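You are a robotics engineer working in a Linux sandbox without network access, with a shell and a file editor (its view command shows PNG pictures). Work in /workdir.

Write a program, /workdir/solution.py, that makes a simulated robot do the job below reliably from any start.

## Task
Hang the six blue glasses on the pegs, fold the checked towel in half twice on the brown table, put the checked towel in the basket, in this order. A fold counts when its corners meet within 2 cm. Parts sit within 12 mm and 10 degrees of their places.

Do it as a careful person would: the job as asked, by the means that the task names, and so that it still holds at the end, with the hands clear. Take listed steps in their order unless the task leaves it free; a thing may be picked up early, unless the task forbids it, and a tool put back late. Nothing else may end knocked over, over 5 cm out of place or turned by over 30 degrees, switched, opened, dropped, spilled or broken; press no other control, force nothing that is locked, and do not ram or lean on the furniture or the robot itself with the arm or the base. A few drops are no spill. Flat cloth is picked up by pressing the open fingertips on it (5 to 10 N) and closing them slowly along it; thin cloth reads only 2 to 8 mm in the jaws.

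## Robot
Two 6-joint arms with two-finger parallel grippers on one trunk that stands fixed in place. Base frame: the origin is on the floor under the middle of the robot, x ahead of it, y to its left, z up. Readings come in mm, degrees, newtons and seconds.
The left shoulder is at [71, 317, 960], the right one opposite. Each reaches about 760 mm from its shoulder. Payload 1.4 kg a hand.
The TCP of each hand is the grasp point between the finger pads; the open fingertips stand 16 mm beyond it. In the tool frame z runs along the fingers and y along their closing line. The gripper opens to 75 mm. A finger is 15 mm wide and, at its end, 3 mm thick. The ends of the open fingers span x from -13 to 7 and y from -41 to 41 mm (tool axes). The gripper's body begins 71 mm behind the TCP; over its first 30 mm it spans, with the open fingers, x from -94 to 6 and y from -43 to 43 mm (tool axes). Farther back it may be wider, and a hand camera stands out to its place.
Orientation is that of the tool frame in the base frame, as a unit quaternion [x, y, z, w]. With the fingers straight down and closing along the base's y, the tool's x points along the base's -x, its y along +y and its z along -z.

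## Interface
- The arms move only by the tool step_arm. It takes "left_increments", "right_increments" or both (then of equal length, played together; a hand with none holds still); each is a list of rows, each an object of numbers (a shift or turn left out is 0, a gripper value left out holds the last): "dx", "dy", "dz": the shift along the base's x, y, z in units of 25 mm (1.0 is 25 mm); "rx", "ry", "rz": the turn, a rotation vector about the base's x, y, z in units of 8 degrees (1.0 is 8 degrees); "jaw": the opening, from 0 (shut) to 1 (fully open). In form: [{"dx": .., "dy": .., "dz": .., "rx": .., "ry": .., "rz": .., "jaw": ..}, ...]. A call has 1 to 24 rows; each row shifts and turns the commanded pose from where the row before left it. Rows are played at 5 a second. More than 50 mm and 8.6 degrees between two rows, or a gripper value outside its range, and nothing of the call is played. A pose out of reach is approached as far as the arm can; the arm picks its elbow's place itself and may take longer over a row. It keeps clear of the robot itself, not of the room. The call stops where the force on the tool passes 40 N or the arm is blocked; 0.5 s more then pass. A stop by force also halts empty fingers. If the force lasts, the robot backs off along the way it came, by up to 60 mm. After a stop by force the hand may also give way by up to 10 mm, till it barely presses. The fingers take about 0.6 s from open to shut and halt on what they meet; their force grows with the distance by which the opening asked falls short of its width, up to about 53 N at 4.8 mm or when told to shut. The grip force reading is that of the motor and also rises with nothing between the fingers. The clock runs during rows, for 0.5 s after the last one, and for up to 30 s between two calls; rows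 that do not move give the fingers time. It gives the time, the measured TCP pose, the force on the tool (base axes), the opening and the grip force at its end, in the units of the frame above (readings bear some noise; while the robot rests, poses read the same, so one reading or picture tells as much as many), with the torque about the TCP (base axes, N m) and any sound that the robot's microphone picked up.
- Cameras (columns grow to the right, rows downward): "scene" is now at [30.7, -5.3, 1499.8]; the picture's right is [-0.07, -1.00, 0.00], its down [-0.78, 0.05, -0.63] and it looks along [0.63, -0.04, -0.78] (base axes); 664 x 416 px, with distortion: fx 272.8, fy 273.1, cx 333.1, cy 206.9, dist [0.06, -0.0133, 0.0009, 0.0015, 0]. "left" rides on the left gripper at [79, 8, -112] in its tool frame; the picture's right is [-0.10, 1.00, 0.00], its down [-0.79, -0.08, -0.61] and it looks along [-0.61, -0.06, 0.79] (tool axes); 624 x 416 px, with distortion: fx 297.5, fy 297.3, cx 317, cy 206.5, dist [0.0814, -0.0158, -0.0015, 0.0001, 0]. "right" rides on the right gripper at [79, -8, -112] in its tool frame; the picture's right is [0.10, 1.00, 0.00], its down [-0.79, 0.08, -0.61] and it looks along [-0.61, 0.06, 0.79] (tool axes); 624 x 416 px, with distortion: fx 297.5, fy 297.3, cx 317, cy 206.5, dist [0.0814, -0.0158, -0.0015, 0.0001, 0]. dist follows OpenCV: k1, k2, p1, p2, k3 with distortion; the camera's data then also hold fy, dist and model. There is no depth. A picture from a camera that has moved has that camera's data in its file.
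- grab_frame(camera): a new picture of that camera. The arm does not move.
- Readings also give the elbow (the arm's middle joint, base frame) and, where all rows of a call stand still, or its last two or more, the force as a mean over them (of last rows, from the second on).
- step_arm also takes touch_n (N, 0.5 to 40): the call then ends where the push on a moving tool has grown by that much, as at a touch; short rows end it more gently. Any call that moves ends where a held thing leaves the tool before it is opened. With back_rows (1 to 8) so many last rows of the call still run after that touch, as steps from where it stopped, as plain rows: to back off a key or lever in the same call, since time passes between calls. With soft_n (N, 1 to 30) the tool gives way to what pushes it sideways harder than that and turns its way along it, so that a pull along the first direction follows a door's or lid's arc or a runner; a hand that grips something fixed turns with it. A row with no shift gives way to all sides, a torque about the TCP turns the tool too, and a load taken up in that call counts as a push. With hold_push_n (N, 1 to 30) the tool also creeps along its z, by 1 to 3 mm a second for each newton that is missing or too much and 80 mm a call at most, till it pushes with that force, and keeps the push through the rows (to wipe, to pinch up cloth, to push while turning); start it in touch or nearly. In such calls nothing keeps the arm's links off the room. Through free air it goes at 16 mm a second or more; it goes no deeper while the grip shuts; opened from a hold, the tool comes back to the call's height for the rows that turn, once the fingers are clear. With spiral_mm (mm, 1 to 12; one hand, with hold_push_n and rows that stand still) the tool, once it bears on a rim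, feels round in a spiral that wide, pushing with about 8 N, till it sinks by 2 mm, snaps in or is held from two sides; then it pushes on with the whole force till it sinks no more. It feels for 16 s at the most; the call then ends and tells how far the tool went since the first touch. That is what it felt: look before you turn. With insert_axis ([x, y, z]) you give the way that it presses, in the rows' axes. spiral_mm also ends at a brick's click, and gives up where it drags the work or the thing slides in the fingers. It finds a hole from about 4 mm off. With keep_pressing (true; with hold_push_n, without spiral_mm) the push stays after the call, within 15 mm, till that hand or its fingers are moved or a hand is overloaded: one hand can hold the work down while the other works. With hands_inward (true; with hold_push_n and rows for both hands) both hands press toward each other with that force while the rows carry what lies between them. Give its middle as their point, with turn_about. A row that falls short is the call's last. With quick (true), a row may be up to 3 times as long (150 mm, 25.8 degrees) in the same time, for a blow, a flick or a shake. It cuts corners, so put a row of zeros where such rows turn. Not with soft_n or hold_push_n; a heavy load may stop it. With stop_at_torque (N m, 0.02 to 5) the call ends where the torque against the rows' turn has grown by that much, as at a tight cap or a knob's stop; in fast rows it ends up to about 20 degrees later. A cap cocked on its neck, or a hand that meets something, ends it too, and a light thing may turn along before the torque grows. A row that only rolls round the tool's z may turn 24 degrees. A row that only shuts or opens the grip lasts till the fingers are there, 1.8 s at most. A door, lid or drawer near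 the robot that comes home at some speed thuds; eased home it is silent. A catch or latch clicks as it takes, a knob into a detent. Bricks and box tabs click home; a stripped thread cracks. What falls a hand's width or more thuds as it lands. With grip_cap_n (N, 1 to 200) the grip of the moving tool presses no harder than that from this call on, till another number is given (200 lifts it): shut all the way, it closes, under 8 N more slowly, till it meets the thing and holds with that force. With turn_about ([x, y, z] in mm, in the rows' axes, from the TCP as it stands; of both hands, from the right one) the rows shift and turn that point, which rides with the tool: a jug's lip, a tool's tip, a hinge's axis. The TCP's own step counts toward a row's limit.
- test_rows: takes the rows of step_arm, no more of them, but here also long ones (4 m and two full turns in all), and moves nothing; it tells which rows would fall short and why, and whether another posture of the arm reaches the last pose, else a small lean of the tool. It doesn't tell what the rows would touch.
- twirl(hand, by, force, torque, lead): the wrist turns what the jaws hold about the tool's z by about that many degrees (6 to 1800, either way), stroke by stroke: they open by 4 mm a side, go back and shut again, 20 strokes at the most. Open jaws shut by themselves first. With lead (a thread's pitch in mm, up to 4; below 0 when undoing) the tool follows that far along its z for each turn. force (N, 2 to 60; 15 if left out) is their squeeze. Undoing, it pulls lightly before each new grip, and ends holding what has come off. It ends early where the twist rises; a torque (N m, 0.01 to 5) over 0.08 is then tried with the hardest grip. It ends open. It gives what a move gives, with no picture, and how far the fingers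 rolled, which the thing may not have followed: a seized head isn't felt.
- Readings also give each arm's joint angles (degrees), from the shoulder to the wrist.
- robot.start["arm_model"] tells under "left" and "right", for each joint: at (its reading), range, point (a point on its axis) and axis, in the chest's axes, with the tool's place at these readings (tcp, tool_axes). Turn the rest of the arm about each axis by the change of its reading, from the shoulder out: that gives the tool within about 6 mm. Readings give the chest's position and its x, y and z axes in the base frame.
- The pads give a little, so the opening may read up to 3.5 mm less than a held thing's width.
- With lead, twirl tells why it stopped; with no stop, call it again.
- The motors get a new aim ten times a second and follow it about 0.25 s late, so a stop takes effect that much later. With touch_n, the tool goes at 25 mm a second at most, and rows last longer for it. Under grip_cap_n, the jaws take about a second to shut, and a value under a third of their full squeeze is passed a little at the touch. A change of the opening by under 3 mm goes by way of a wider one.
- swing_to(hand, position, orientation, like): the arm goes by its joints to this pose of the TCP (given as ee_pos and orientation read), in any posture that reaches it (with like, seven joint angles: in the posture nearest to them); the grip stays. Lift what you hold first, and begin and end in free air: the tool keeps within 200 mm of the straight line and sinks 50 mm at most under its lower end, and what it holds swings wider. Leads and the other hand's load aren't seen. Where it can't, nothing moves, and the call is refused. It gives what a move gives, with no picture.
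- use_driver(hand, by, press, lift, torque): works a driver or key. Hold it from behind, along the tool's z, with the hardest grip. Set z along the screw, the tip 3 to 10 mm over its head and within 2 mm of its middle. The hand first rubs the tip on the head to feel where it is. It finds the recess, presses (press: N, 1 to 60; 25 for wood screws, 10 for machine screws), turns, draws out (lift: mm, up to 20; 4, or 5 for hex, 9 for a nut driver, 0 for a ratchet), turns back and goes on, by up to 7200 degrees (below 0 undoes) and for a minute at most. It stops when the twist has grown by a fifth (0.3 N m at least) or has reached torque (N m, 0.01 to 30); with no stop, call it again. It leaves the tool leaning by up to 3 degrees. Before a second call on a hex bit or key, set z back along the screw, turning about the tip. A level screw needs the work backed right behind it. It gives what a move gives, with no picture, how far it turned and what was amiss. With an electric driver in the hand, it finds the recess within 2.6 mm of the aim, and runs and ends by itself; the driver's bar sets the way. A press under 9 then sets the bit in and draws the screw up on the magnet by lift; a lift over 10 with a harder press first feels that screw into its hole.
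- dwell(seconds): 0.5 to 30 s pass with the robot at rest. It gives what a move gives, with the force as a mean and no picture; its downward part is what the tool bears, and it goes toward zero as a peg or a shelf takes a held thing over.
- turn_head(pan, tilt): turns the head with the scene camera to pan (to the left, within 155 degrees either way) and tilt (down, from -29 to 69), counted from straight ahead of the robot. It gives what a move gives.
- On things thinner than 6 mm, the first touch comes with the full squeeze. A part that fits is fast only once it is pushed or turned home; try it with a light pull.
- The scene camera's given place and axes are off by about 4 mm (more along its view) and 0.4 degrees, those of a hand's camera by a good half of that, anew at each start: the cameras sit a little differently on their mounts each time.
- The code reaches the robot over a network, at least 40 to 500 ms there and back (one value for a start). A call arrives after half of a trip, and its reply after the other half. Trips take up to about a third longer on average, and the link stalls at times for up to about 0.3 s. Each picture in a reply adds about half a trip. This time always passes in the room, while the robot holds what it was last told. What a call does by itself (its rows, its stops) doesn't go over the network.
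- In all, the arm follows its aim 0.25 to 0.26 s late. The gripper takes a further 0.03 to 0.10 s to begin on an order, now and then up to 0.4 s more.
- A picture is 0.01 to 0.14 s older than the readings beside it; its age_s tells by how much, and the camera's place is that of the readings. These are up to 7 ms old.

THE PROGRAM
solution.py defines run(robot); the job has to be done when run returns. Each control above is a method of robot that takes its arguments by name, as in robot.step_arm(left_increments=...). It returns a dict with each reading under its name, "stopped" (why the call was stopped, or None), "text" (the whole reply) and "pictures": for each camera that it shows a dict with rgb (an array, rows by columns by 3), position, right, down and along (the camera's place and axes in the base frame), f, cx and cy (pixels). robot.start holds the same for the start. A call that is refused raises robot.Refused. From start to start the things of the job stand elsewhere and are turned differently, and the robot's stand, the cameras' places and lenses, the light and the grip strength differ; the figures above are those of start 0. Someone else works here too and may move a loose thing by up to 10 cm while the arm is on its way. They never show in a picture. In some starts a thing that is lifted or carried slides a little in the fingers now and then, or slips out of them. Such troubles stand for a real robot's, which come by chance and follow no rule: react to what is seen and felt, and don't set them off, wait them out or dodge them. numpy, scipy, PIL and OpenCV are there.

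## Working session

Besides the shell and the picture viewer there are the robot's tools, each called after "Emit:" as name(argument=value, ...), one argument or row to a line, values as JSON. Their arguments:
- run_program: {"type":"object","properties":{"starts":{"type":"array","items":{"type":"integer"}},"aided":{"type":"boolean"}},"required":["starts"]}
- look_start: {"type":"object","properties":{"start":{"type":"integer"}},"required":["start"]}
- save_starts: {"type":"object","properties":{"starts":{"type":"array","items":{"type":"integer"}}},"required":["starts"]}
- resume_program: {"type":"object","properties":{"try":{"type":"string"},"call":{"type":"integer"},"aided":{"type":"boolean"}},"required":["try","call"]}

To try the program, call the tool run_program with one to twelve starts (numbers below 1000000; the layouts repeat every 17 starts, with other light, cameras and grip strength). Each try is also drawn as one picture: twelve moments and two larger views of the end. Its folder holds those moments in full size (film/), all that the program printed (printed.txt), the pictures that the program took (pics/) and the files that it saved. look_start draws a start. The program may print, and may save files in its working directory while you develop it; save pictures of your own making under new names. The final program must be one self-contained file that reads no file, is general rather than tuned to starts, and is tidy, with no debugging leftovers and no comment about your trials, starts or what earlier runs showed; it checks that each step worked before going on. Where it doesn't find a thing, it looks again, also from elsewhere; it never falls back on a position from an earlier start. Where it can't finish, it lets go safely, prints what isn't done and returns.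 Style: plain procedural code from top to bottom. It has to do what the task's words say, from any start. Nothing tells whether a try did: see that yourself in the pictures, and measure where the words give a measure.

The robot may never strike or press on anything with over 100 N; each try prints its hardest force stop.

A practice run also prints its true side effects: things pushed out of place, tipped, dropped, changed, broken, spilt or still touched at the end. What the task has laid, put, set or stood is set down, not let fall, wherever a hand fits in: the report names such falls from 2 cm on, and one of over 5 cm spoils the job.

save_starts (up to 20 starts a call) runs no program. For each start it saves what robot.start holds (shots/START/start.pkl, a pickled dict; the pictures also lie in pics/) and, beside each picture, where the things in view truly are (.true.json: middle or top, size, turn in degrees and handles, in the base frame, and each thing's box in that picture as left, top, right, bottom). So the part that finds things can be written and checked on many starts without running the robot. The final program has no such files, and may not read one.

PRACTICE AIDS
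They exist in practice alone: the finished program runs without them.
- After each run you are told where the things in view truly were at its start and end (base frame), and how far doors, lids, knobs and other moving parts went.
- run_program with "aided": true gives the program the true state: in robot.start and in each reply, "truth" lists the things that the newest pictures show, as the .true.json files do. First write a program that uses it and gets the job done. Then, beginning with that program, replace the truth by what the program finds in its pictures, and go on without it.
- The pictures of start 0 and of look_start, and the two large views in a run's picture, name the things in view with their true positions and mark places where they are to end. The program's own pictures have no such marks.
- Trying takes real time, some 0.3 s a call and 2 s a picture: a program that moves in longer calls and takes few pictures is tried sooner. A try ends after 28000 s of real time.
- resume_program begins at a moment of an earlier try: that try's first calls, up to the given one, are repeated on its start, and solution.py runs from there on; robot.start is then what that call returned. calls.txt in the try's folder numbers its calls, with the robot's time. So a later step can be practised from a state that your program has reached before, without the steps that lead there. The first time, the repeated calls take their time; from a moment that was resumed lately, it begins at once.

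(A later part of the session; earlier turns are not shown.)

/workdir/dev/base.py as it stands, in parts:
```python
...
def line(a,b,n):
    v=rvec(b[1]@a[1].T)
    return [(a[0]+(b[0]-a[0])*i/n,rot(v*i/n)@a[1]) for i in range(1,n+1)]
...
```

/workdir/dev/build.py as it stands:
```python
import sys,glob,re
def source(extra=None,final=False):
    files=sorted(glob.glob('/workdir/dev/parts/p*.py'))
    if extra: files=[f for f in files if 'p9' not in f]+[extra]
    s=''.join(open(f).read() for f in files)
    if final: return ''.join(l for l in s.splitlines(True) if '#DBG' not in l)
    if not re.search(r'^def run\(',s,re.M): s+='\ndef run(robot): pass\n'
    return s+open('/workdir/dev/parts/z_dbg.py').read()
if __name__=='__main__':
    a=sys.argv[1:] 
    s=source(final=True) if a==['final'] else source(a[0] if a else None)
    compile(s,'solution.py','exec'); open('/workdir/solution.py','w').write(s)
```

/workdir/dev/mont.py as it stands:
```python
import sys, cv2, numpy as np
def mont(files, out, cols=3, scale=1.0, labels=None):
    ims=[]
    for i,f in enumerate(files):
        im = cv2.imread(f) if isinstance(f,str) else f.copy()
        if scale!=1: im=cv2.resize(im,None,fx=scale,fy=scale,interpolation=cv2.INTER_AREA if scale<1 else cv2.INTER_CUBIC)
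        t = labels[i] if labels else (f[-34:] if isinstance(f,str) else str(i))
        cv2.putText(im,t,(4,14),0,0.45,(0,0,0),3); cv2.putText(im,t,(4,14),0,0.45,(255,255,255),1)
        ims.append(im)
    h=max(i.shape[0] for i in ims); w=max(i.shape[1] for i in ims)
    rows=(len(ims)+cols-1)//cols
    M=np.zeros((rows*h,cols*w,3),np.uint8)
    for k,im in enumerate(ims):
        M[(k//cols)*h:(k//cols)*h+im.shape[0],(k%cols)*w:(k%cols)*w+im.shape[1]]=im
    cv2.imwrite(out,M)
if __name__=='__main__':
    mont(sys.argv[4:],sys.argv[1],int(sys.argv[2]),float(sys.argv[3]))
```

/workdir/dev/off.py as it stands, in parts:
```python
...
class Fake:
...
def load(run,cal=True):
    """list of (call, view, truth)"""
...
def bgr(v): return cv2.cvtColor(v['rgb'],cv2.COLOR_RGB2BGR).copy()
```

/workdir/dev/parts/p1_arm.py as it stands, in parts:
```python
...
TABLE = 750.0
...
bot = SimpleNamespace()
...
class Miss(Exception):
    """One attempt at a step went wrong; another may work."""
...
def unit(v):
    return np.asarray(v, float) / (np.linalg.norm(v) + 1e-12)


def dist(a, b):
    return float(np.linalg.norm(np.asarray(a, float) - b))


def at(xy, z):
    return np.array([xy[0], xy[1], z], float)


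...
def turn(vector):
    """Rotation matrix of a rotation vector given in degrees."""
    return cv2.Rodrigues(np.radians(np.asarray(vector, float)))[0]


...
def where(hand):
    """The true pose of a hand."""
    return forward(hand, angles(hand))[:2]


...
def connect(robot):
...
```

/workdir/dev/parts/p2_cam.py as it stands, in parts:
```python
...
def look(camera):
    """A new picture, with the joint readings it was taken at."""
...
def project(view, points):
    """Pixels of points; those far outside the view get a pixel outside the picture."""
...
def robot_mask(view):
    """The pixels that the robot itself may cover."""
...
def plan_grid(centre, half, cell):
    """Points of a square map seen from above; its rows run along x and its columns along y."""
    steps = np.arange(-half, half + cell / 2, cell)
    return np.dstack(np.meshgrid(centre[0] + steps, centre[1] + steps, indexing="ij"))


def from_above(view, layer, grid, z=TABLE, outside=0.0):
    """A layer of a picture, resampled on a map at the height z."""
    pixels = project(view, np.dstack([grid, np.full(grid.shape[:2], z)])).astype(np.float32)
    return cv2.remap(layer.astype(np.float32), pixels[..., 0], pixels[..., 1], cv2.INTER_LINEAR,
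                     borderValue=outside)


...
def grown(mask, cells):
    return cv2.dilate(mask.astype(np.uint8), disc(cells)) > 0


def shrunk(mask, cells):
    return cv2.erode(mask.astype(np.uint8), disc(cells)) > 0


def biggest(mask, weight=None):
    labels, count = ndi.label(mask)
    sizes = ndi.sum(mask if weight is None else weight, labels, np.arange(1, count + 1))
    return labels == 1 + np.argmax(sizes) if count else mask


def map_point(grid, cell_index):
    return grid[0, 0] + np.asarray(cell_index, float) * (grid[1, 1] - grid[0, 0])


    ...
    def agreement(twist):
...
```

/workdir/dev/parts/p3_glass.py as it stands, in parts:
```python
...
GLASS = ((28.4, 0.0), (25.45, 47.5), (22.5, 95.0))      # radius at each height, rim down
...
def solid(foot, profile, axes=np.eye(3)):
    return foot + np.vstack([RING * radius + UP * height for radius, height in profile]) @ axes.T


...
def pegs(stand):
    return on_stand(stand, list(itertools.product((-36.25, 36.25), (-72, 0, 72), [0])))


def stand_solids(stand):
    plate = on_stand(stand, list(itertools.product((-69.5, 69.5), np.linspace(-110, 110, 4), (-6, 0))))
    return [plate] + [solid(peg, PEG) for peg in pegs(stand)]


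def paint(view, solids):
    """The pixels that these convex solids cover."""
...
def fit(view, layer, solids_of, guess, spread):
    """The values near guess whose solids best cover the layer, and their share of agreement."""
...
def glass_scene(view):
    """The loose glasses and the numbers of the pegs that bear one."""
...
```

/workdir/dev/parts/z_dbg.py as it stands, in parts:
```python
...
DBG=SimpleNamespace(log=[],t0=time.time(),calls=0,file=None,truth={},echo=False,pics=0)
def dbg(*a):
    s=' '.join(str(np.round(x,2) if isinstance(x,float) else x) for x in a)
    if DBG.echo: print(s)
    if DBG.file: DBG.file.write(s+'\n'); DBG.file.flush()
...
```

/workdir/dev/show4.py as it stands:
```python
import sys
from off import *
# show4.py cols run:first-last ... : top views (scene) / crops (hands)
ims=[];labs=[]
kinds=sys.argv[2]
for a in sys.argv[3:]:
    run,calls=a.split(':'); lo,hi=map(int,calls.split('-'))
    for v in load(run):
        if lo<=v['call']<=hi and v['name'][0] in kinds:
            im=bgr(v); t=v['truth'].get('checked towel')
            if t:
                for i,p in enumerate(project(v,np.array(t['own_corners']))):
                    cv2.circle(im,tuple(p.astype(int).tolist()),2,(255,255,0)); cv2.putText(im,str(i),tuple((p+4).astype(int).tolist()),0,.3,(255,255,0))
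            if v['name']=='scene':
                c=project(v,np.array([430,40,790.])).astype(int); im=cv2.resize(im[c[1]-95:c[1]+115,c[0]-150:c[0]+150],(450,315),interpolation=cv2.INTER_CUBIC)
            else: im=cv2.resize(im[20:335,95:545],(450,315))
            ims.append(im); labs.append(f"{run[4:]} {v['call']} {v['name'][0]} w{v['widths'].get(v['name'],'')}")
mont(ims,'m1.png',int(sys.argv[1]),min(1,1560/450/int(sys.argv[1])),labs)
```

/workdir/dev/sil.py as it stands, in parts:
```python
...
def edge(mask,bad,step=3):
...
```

View /workdir/dev/m1.png

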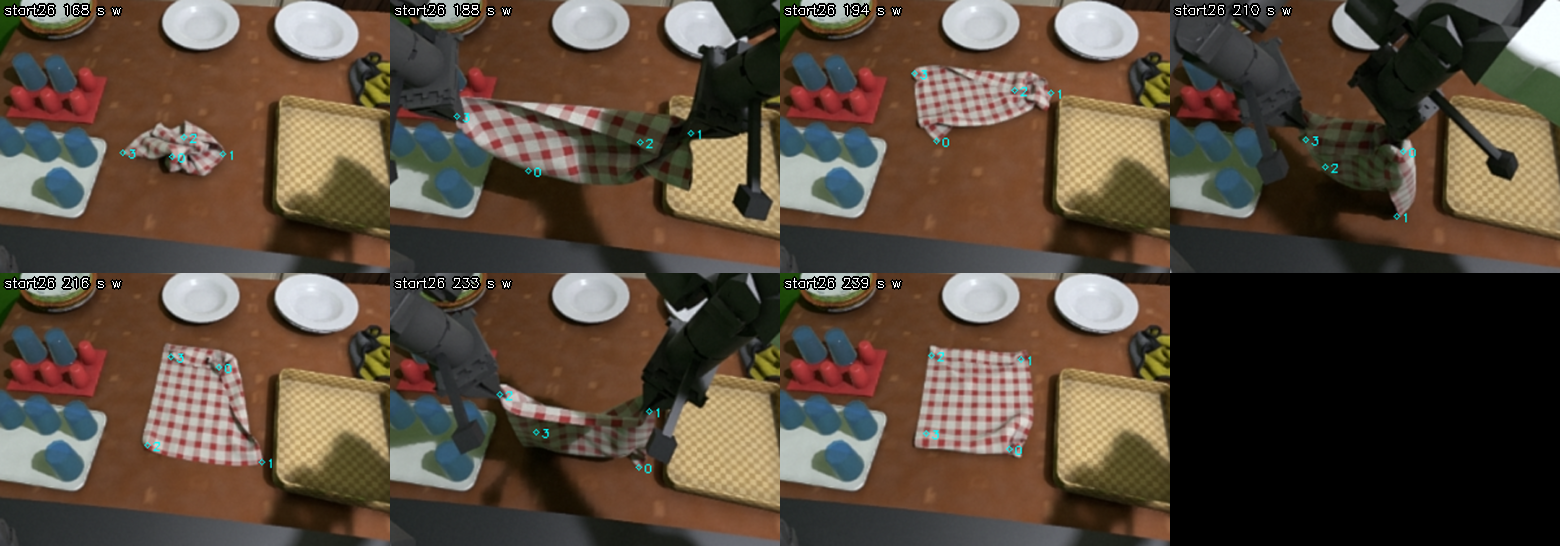

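```bash
cd /workdir/dev; python3 show4.py 3 lr 009_start26:197-198 009_start26:218-229 009_start26:241-252
```

```text
(no output)
```

View /workdir/dev/m1.png

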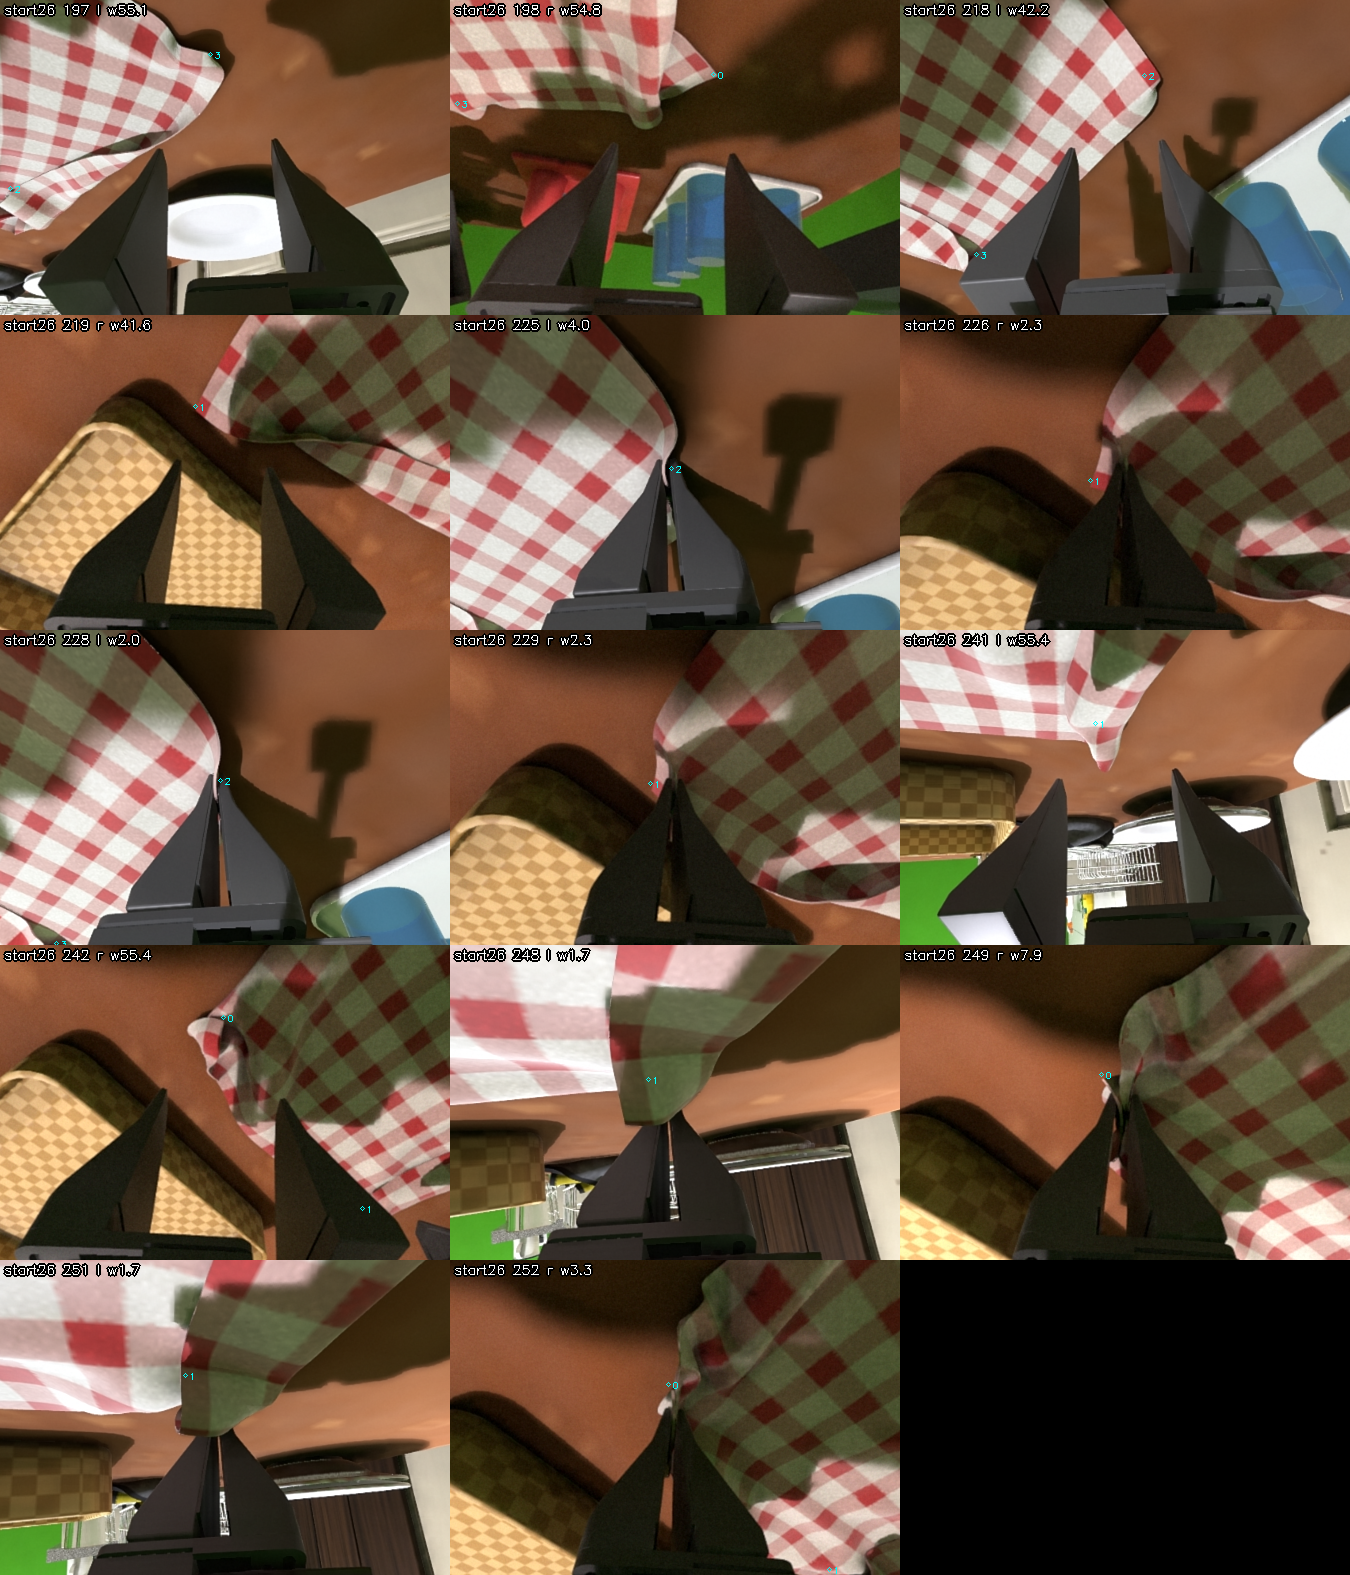

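```bash
cd /workdir/dev; cat > t_x.py <<'E'
from off import *
V=load('009_start26')
for v in V:
    if v['call'] in (216,239): print(v['truth']['checked towel'])
print([ (t['name'],{k:w for k,w in t.items() if k!='name'}) for t in V[0]['all'] if 'towel' in t['name'] or 'basket' in t['name']])
for s in (20,21,22,25,27,37,38,39,44): print(s,sum('checked towel' in v['truth'] for v in load(f'009_start{s}')),end='; ')
ims=[]
for v in V:
    if v['call'] in (216,239):
        g=plan_grid((460,40),210,0.6); im=from_above(v,bgr(v),g,752).astype(np.uint8)
        for c in v['truth']['checked towel']['own_corners']: cv2.circle(im,tuple((((np.array(c[:2])-g[0,0])/.6)[::-1]).astype(int).tolist()),4,(255,255,0),-1)
        ims.append(im[::-1,::-1].copy())
mont(ims,'m1.png',2,1)
E
python3 t_x.py
```

```text
{'name': 'checked towel', 'centre': [467.0, 26.0, 756.0], 'corners': [[580.0, -40.0, 766.0], [608.0, 142.0, 762.0], [310.0, 145.0, 760.0], [302.0, -115.0, 756.0]], 'top_z': 784.0, 'own_corners': [[528.0, -12.0, 779.0], [302.0, -115.0, 756.0], [317.0, 139.0, 751.0], [562.0, 119.0, 760.0]], 'lies_open': 0.68}
{'name': 'checked towel', 'centre': [456.0, 42.0, 755.0], 'corners': [[594.0, -80.0, 772.0], [594.0, 182.0, 762.0], [311.0, 166.0, 756.0], [309.0, -64.0, 761.0]], 'top_z': 781.0, 'own_corners': [[320.0, -43.0, 769.0], [579.0, -70.0, 753.0], [565.0, 174.0, 753.0], [342.0, 148.0, 761.0]], 'lies_open': 0.74}
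[]
20 44; 21 46; 22 46; 25 23; 27 62; 37 44; 38 46; 39 44; 44 44; 
```

View /workdir/dev/m1.png

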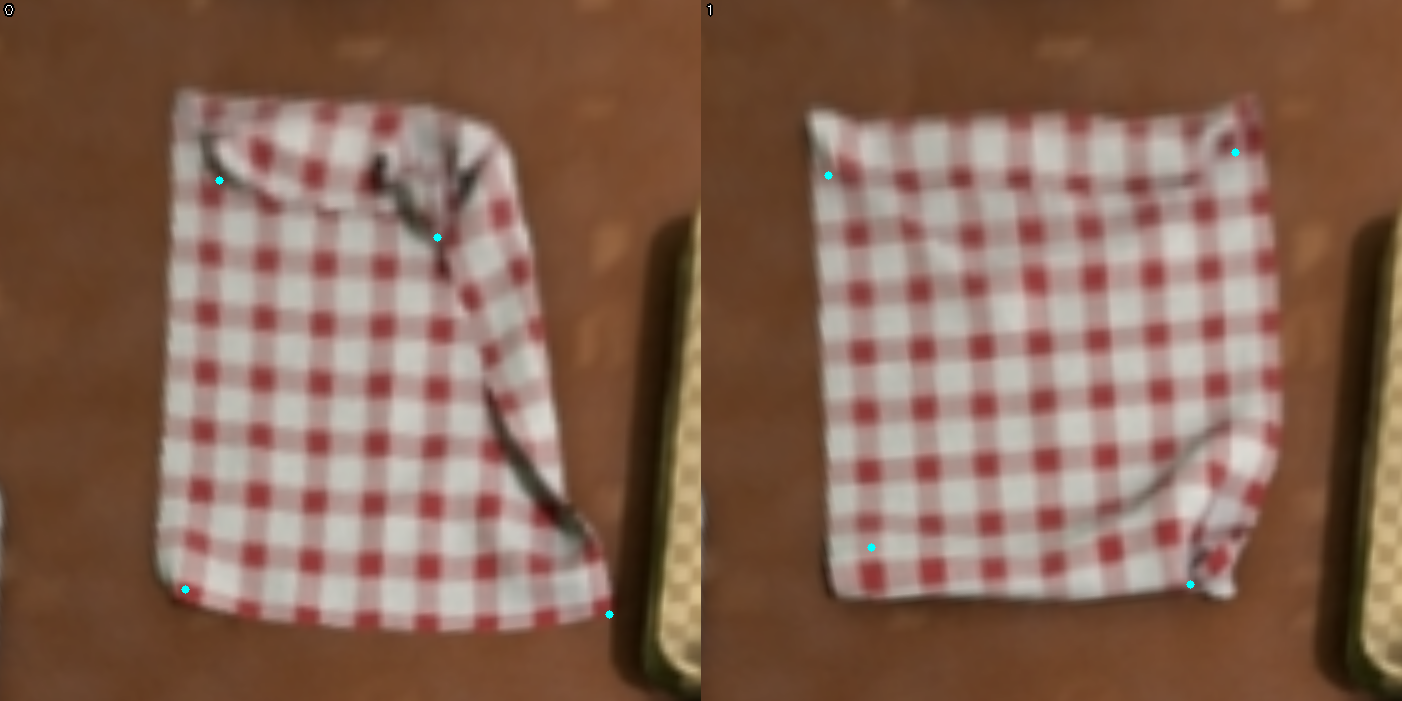

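```bash
cd /workdir/dev; cat > t_x.py <<'E'
import pickle,glob,numpy as np,itertools,json
for f in sorted(glob.glob('../runs/*/log.pkl')):
    try: L=pickle.load(open(f,'rb'))
    except Exception as e: continue
    C=[]
    for e in L:
        r=e['r'] if isinstance(e,dict) and 'r' in e else {}
        for t in r.get('truth') or []:
            if t['name']=='checked towel': C.append((t['own_corners'],t['lies_open']))
    if not C: continue
    A=np.array([c for c,_ in C]); 
    d={f'{i}{j}':int(np.linalg.norm(A[:,i]-A[:,j],axis=1).max()) for i,j in [(0,1),(1,2),(2,3),(3,0),(0,2),(1,3)]}
    if max(d.values())>260: print(f[8:20],d,max(o for _,o in C))
for s in range(17):
    for f in glob.glob(f'../shots/{s}/pics/*scene*.true.json')+glob.glob(f'../shots/{s}/*scene*.true.json'):
        j=json.load(open(f)); j=j if isinstance(j,list) else j.get('things',j)
        for t in j:
            if 'towel' in t['name'] and 'check' in t['name']:
                c=np.array(t['own_corners']); print(s,[k for k in t],t['lies_open'],t['top_z'],(c-c[3]).astype(int).tolist()) if s==0 else print(s,t['lies_open'],t['top_z'],(c-c[3]).astype(int).tolist())
E
python3 t_x.py
```

```text
006_start10/ {'01': 215, '12': 123, '23': 264, '30': 219, '02': 112, '13': 366} 0.29
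006_start3/l {'01': 158, '12': 117, '23': 261, '30': 213, '02': 115, '13': 361} 0.27
006_start4/l {'01': 204, '12': 148, '23': 269, '30': 233, '02': 143, '13': 384} 0.27
006_start5/l {'01': 187, '12': 137, '23': 270, '30': 217, '02': 76, '13': 370} 0.29
007_start10/ {'01': 245, '12': 251, '23': 336, '30': 251, '02': 129, '13': 402} 0.41
007_start3/l {'01': 235, '12': 177, '23': 298, '30': 117, '02': 256, '13': 263} 0.3
007_start4/l {'01': 269, '12': 270, '23': 305, '30': 256, '02': 188, '13': 421} 0.56
007_start5/l {'01': 178, '12': 254, '23': 310, '30': 237, '02': 176, '13': 399} 0.31
009_start26/ {'01': 358, '12': 258, '23': 313, '30': 249, '02': 392, '13': 373} 0.75
3 0.21 824.0 [[1, -117, 0], [16, -233, 12], [21, -142, 62], [0, 0, 0]]
4 0.21 824.0 [[1, -117, 0], [15, -233, 12], [21, -142, 62], [0, 0, 0]]
5 0.21 824.0 [[1, -117, 0], [16, -233, 12], [21, -142, 62], [0, 0, 0]]
10 0.21 824.0 [[1, -117, 0], [15, -233, 12], [21, -142, 62], [0, 0, 0]]
```

```bash
cd /workdir/dev; cat > t_x.py <<'E'
from off import *
ims=[]
for s in range(17):
    st=pickle.load(open(f'/workdir/shots/{s}/start.pkl','rb')); connect(Fake(st)); bot.robot.pic=st['pictures']['scene']; v=look('scene')
    g=plan_grid((520,30),400,2.5); im=from_above(v,bgr(v),g,752).astype(np.uint8)[20:280]
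    im=im[::-1,::-1].copy()
    for y in range(-300,401,100):
        c=int((430-y)/2.5); cv2.line(im,(c,0),(c,259),(255,255,255) if y==0 else (130,130,130),1)
    for x in range(200,801,100):
        r=int((817.5-x)/2.5); cv2.line(im,(0,r),(320,r),(255,255,255) if x==500 else (130,130,130),1)
    ims.append(im)
mont(ims,'m1.png',5,0.97)
E
python3 t_x.py
```

```text
(no output)
```

View /workdir/dev/m1.png

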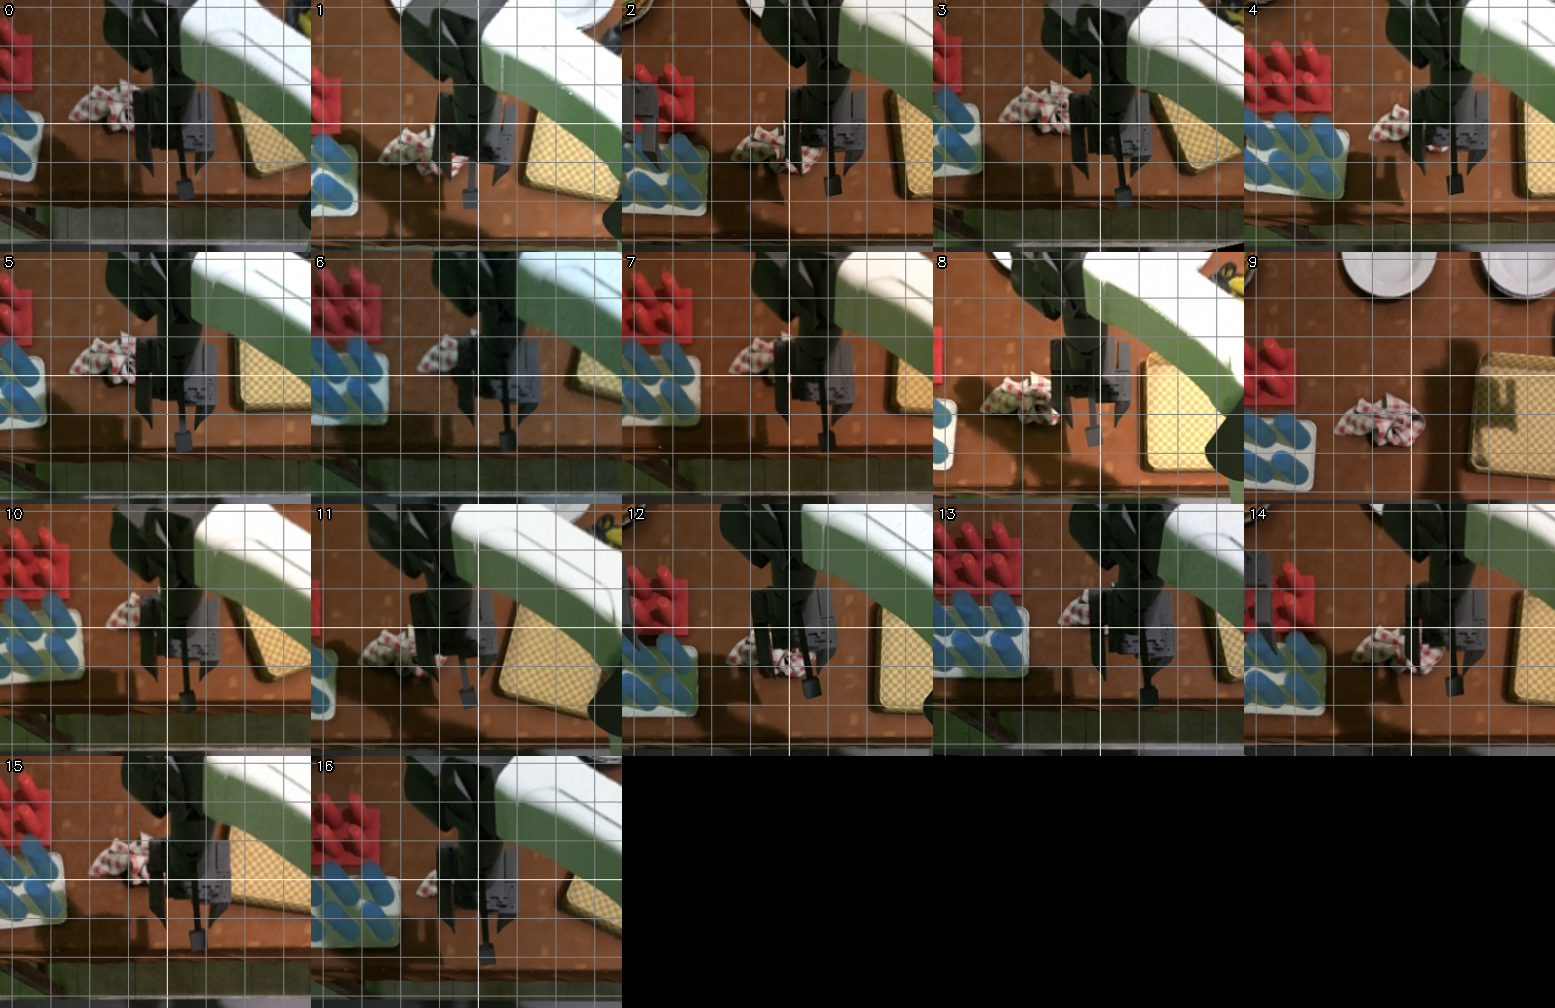

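```bash
cd /workdir/dev; cat > parts/p4_towel_see.py <<'E'


# ---------------------------------------------------------------- seeing the towel and what stands round it

LONG, SHORT = 360.0, 265.0                                  # the open towel
BASKET, TRAY = (130.0, 140.0, 50.0), (90.0, 130.0, 10.0)    # half length, half width, height


def rim(place, size, z):
    """Points round a box that stands at (x, y, turn), at the height z."""
    steps = np.linspace(-1, 1, 11)
    ring = [(a, b, 0) for a in steps for b in steps if max(abs(a), abs(b)) == 1]
    return at(place, z) + (np.array(ring) * size) @ turn([0, 0, place[2]]).T


def box(place, size):
    return np.vstack([rim(place, size, TABLE), rim(place, size, TABLE + size[2])])


def find_box(view, layer, size, around, half):
    """The place (x, y, turn) of the box that shows in a layer, and its share of agreement."""
    layer = (layer * ~robot_mask(view)).astype(np.float32)
    grid = plan_grid(around, half, 5.0)
    cover = cv2.blur(from_above(view, layer, grid, TABLE + size[2] / 2), (int(size[1] / 2.8), int(size[0] / 2.8)))
    xy = grid[np.unravel_index(cover.argmax(), cover.shape)]
    fits = [fit(view, layer, lambda x: [box(x, size)], np.r_[xy, angle], (25, 25, 15)) for angle in (0, 30, -30)]
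    return max(fits, key=lambda found: layer[paint(view, [box(found[0], size)]) > 0].sum())


def find_basket(view):
    u, v, light = view["u"], view["v"], view["light"][..., 1]
    straw = np.clip(np.minimum.reduce([0.29 - u, -0.3 - v, u - v - 0.5]) / 0.06, -1, 1)
    straw = np.where(light > 0.5, straw, np.minimum(straw, 0))
    place, share = find_box(view, straw, BASKET, (480, -300), 330)
    dbg("basket", place, share)  #DBG
    if share < 0.4:
        raise Miss("the basket is not to be seen")
    return place


def find_tray(view):
    u, v = view["u"], view["v"]
    white = np.clip(np.minimum(0.2 - u, 0.5 - (u - v)) / 0.08, -1, 1)
    white[paint(view, [solid(foot, GLASS) for foot in pegs(bot.stands[-1])]) > 0] = 0
    place, share = find_box(view, white, TRAY, bot.tray_seen, 190)
    dbg("tray", place, share)  #DBG
    return place


def find_edge(view):
    """The x of the table's near edge."""
    grid = plan_grid((500, 50), 450, 3.0)[:, 50:250]
    known = from_above(view, robot_mask(view), grid, outside=1.0) < 0.01
    lit = (np.hypot(view["u"] - 0.4, view["v"] + 0.44) < 0.12) & (view["light"][..., 0] > 0.72)
    share = ((from_above(view, lit, grid) > 0.5) & known).sum(1) / np.maximum(known.sum(1), 40)
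    return grid[np.argmax(ndi.minimum_filter1d(share, 15, origin=-7) > 0.2), 0, 0]


def survey_lane(view):
    """Where the towel has room: from x = bot.near on, between the y values of bot.lane."""
    if bot.tray is None:
        bot.edge, bot.tray = find_edge(view), find_tray(view)
        bot.near = max(bot.edge + 36, 320.0)
    bot.basket = find_basket(view)
    left = np.vstack([box(bot.tray, TRAY), stand_solids(bot.stands[-1])[0]])
    right = box(bot.basket, BASKET)
    left, right = (points[np.abs(points[:, 0] - bot.near - SHORT / 2) < SHORT / 2 + 30, 1] for points in (left, right))
    bot.lane = (right.max(initial=-300.0), left.min(initial=400.0))
    dbg("lane", bot.edge, bot.near, np.array(bot.lane))  #DBG


def towel_map(view, centre, half, cell, z=TABLE + 2):
    """The towel seen from above: its grid, its mask and the cells where it cannot be told."""
    grid = plan_grid(centre, half, cell)
    u, v = view["u"], view["v"]
    things = [box(bot.tray, TRAY)] + stand_solids(bot.stands[-1]) + [solid(foot, GLASS) for foot in pegs(bot.stands[-1])]
    hidden = from_above(view, robot_mask(view), grid, z, outside=1.0) > 0.01
    hidden |= grown(from_above(view, paint(view, things), grid, z) > 0.5, 7 / cell) | (grid[..., 0] < bot.edge + 2)
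    other = (v - u > 0.25) & (v > 0.05)
    cloth = np.maximum.reduce([(v + 0.22) * 2, 0.58 - (u - v), u - 0.6])
    cloth = (from_above(view, np.where(other, -0.3, np.clip(cloth, -0.3, 0.3)), grid, z, -1.0) > 0) & ~hidden
    red = (from_above(view, (u > 0.24) & ((v > -0.19) | (u > 0.55)) & (u + v > 0.1), grid, z) > 0.5) & ~hidden
    pale = (from_above(view, (u < 0.12) & (u - v < 0.5) & ~other, grid, z) > 0.5) & ~hidden
    red &= ~grown(shrunk(red, 24 / cell), 32 / cell) & grown(pale, 16 / cell)
    cloth = shrunk(grown(cloth & grown(red, 48 / cell), 3 / cell), 3 / cell)
    cloth = grown(shrunk(ndi.binary_fill_holes(cloth), 2 / cell), 2 / cell)
    return SimpleNamespace(grid=grid, cell=cell, mask=biggest(cloth, red), unknown=hidden)


def outline(towel):
    """The towel's outline in steps of 1 mm, and where it is truly seen."""
    contours = cv2.findContours(towel.mask.astype(np.uint8), cv2.RETR_EXTERNAL, cv2.CHAIN_APPROX_NONE)[0]
    if not contours or len(contours[0]) * towel.cell < 80:
        return np.zeros((0, 2)), np.zeros(0, bool)
    cells = contours[0][:, 0, ::-1]
    doubtful = grown(np.pad(towel.unknown[1:-1, 1:-1], 1, constant_values=True), 4 / towel.cell)
    line = ndi.gaussian_filter1d(map_point(towel.grid, cells), 1.5 / towel.cell, axis=0, mode="wrap")
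    along = np.r_[0, np.cumsum(np.linalg.norm(np.diff(line, axis=0), axis=1))]
    steps = np.arange(along[-1])
    return (np.array([np.interp(steps, along, column) for column in line.T]).T,
            np.interp(steps, along, doubtful[tuple(cells.T)]) == 0)


def fit_line(points):
    """A point and the direction of the line through points, and how far they stray from it."""
    middle = points.mean(0)
    _, spread, axes = np.linalg.svd(points - middle, full_matrices=False)
    return middle, axes[0] * np.sign(axes[0] @ (points[-1] - points[0])), spread[1] / len(points) ** 0.5


def tips(towel, span=40):
    """The pointed places of the towel's outline."""
    line, seen = outline(towel)
    if len(line) < 3 * span:
        return []
    before, after = np.roll(line, span // 2, 0) - line, np.roll(line, -span // 2, 0) - line
    turning = np.sign(cv2.contourArea(line.astype(np.float32), True))
    opening = (turning * (np.arctan2(*before.T[::-1]) - np.arctan2(*after.T[::-1]))) % (2 * np.pi)
    found = []
    for i in np.flatnonzero((opening == ndi.minimum_filter1d(opening, span, mode="wrap")) & (opening < 2.6)):
        if not seen.take(range(i - span * 3 // 4, i + span * 3 // 4), mode="wrap").all():
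            continue
        (a, da, stray_a), (b, db, stray_b) = (
            fit_line(line.take(i + way * np.arange(7, span), 0, mode="wrap")) for way in (-1, 1))
        angle = np.degrees(np.arccos(np.clip(da @ db, -1, 1)))
        tip = SimpleNamespace(at=line[i], inward=unit(unit(a - line[i]) + unit(b - line[i])), angle=angle,
                              edges=(da, db), stray=max(stray_a, stray_b), blunt=20.0)
        if 25 < angle < 150:
            meeting = a + da * np.linalg.solve(np.c_[da, -db], b - a)[0]
            tip.blunt = dist(meeting, line[i])
            if tip.blunt < 8:
                tip.at = meeting
        found.append(tip)
    return found


def corner_near(towel, point, inward, within=30):
    """The square corner of the outline that lies near point, or None."""
    found = [tip.at for tip in tips(towel) if dist(tip.at, point) < within and tip.inward @ unit(inward) > 0.85
             and abs(tip.angle - 90) < 16 and tip.blunt < 7]
    return min(found, key=lambda corner: dist(corner, point), default=None)


def frame_of(towel):
    """The least rectangle round the towel, and the share of the open towel's area that it covers."""
    cells = np.argwhere(towel.mask).astype(np.float32)
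    if len(cells) * towel.cell ** 2 < 3000:
        raise Miss("the towel is not to be seen")
    corners = map_point(towel.grid, cv2.boxPoints(cv2.minAreaRect(cells)))
    short, long = sorted((corners[1] - corners[0], corners[2] - corners[1]), key=np.linalg.norm)
    frame = SimpleNamespace(middle=corners.mean(0), long=np.linalg.norm(long), short=np.linalg.norm(short),
                            along=unit(long) * (1 if long[1] > 0 else -1), corners=corners,
                            area=len(cells) * towel.cell ** 2 / (LONG * SHORT))
    frame.across = np.array([frame.along[1], -frame.along[0]])
    frame.filled = frame.area * LONG * SHORT / (frame.long * frame.short)
    return frame
E
cat > t_x.py <<'E'
from off import *
ims=[]
for s in (20,21,22,25,26,27,37,38,39,44):
    V=load(f'009_start{s}'); c=pickle.load(open(f'/workdir/runs/009_start{s}/mark_glasses.pkl','rb'))
    sc=[v for v in V if v['name']=='scene' and v['call']<=c[0]]; v=sc[-1]
    bot.stands=[]; DBG.echo=False; loose,_=glass_scene(sc[1]); bot.tray_seen=np.mean(loose,0)[:2]; DBG.echo=True
    bot.stands=c[1]['stands']; bot.tray=None; t0=time.time(); survey_lane(v); dt=time.time()-t0
    print(s,round(dt,1),[(t['name'],t.get('centre') or t.get('top'),t.get('yaw') or t.get('turn'),t.get('size')) for t in v['all'] if 'basket' in t['name'] or 'tray' in t['name']])
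    t=towel_map(v,(500,50),480,3.0); im=bgr(v)
    for P in (box(bot.tray,TRAY),box(bot.basket,BASKET),np.c_[outline(t)[0],np.full(len(outline(t)[0]),752)]):
        for p in project(v,P): cv2.circle(im,tuple(p.astype(int).tolist()),0,(255,255,0))
    ims.append(im[90:330,60:580])
mont(ims,'m1.png',3,1)
E
python3 t_x.py
```

```text
tray [444.9 435.2   4.5] 0.85
basket [ 536.3 -288.2  -65.5] 0.57
lane 314.0 350.0 [-111.8  298.6]
20 0.2 [('towel basket', [538.0, -289.0, 754.0], -66.0, [252.0, 272.0]), ('draining tray', [451.0, 430.0, 755.0], -86.0, [260.0, 180.0, 10.0]), ('basket', [538.0, -289.0, 775.0], -66.0, [260.0, 280.0, 50.0])]
tray [393.7 290.8  -6.9] 0.85
basket [ 431.9 -399.7   -2.2] 0.13Traceback (most recent call last):
  File "/workdir/dev/t_x.py", line 7, in <module>
    bot.stands=c[1]['stands']; bot.tray=None; t0=time.time(); survey_lane(v); dt=time.time()-t0
                                                              ~~~~~~~~~~~^^^
  File "sol", line 1017, in survey_lane
  File "sol", line 990, in find_basket
off.Miss: the basket is not to be seen
```

View /workdir/dev/m1.png

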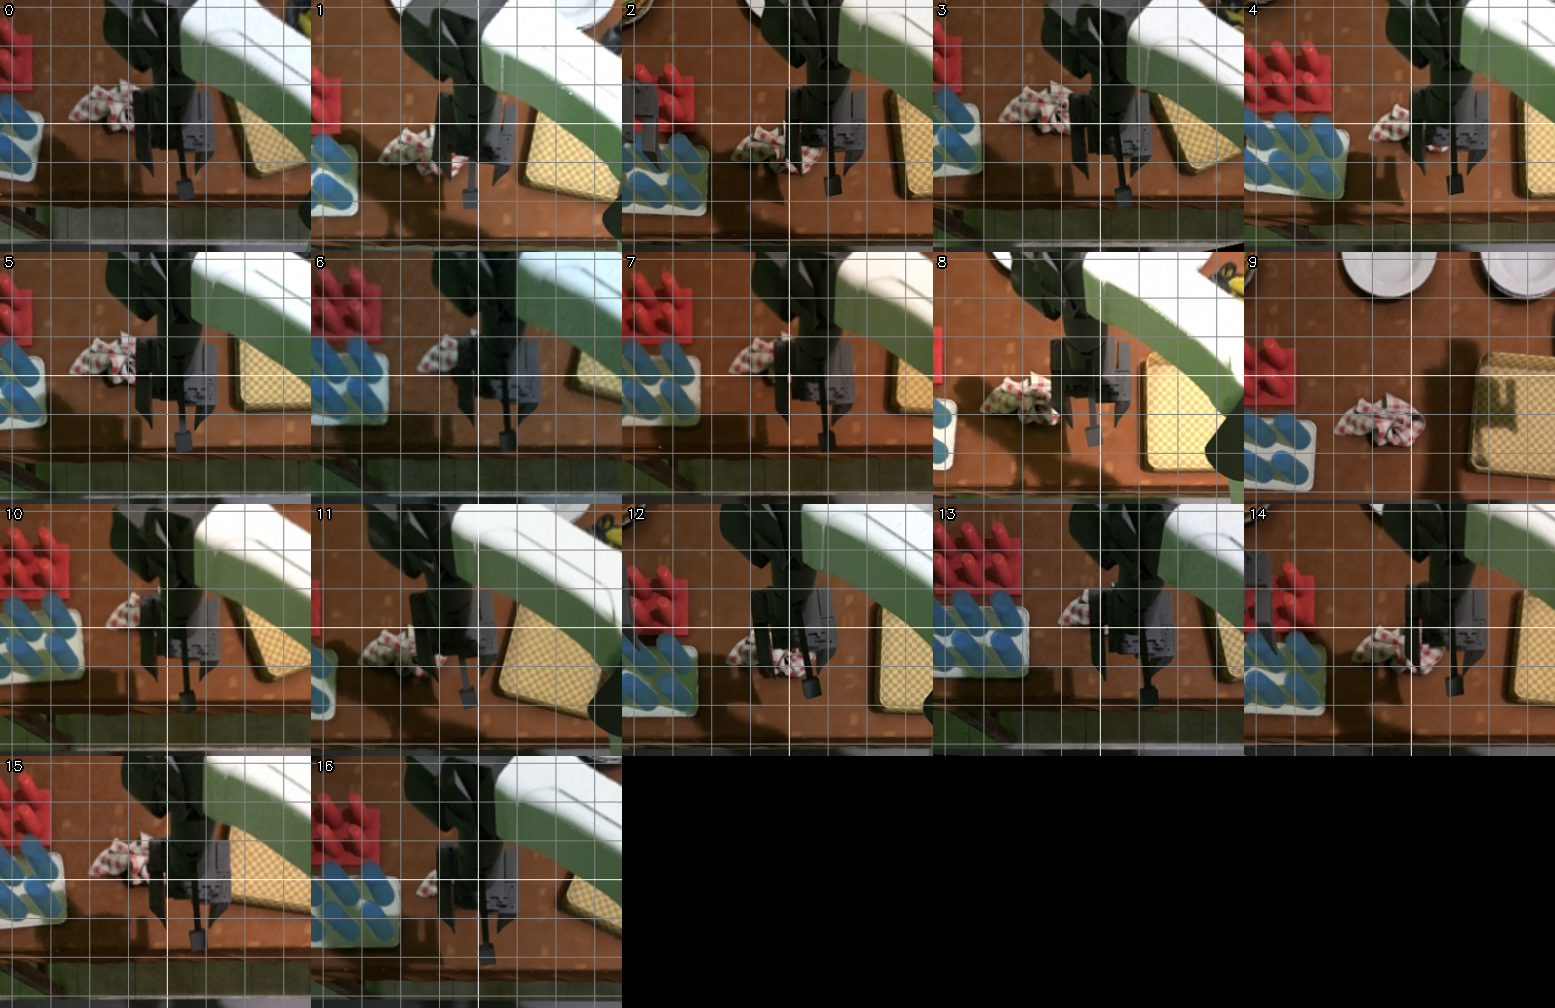

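```bash
cd /workdir/dev; cat > t_x.py <<'E'
from off import *
ims=[]
for s in (20,21,22,25,26,27):
    V=load(f'009_start{s}'); c=pickle.load(open(f'/workdir/runs/009_start{s}/mark_glasses.pkl','rb'))
    sc=[v for v in V if v['name']=='scene' and v['call']<=c[0]]; v=sc[-1]
    u,w,l=v['u'],v['v'],v['light'][...,1]
    straw = np.clip(np.minimum.reduce([0.29 - u, -0.3 - w, u - w - 0.5]) / 0.06, -1, 1)
    straw = np.where(l > 0.5, straw, np.minimum(straw, 0)); rm=robot_mask(v)
    pl,sh=find_box(v,straw,BASKET,(480,-300),330); m=(paint(v,[box(pl,BASKET)])>0)&~rm
    print(s,pl,round(sh,2),*[np.percentile(a[m],[5,25,50,75,95]).round(2).tolist() for a in (u,w,l)])
    e=np.dstack([(straw+1)*127]*3).astype(np.uint8); e[rm]=(255,0,0)
    ims+=[bgr(v)[120:350,330:664],e[120:350,330:664]]
mont(ims,'m1.png',4,1.1)
E
python3 t_x.py
```

```text
20 [ 536.3 -288.2  -65.5] 0.57 [0.11, 0.13, 0.14, 0.17, 0.22] [-0.82, -0.48, -0.41, -0.37, -0.34] [0.39, 0.97, 1.35, 1.49, 1.63]
21 [ 431.9 -399.7   -2.2] 0.13 [0.1, 0.12, 0.14, 0.17, 0.38] [-0.87, -0.52, -0.4, -0.36, -0.32] [0.23, 0.66, 1.27, 1.43, 1.58]
22 [ 541.8 -290.3   -0.6] 0.58 [0.12, 0.13, 0.14, 0.18, 0.35] [-0.82, -0.48, -0.41, -0.38, -0.36] [0.36, 0.89, 1.32, 1.43, 1.52]
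25 [ 392.6 -242.5   -0.8] 0.0 [0.11, 0.12, 0.13, 0.15, 0.31] [-0.82, -0.6, -0.39, -0.35, -0.32] [0.32, 0.55, 1.17, 1.36, 1.48]
26 [ 386.2 -273.    -9.2] 0.33 [0.09, 0.11, 0.13, 0.15, 0.32] [-0.8, -0.64, -0.45, -0.37, -0.34] [0.33, 0.57, 0.93, 1.39, 1.54]
27 [ 532.1 -328.8   16. ] 0.06 [0.09, 0.11, 0.13, 0.16, 0.33] [-0.9, -0.49, -0.39, -0.36, -0.34] [0.32, 0.76, 1.25, 1.37, 1.47]
```

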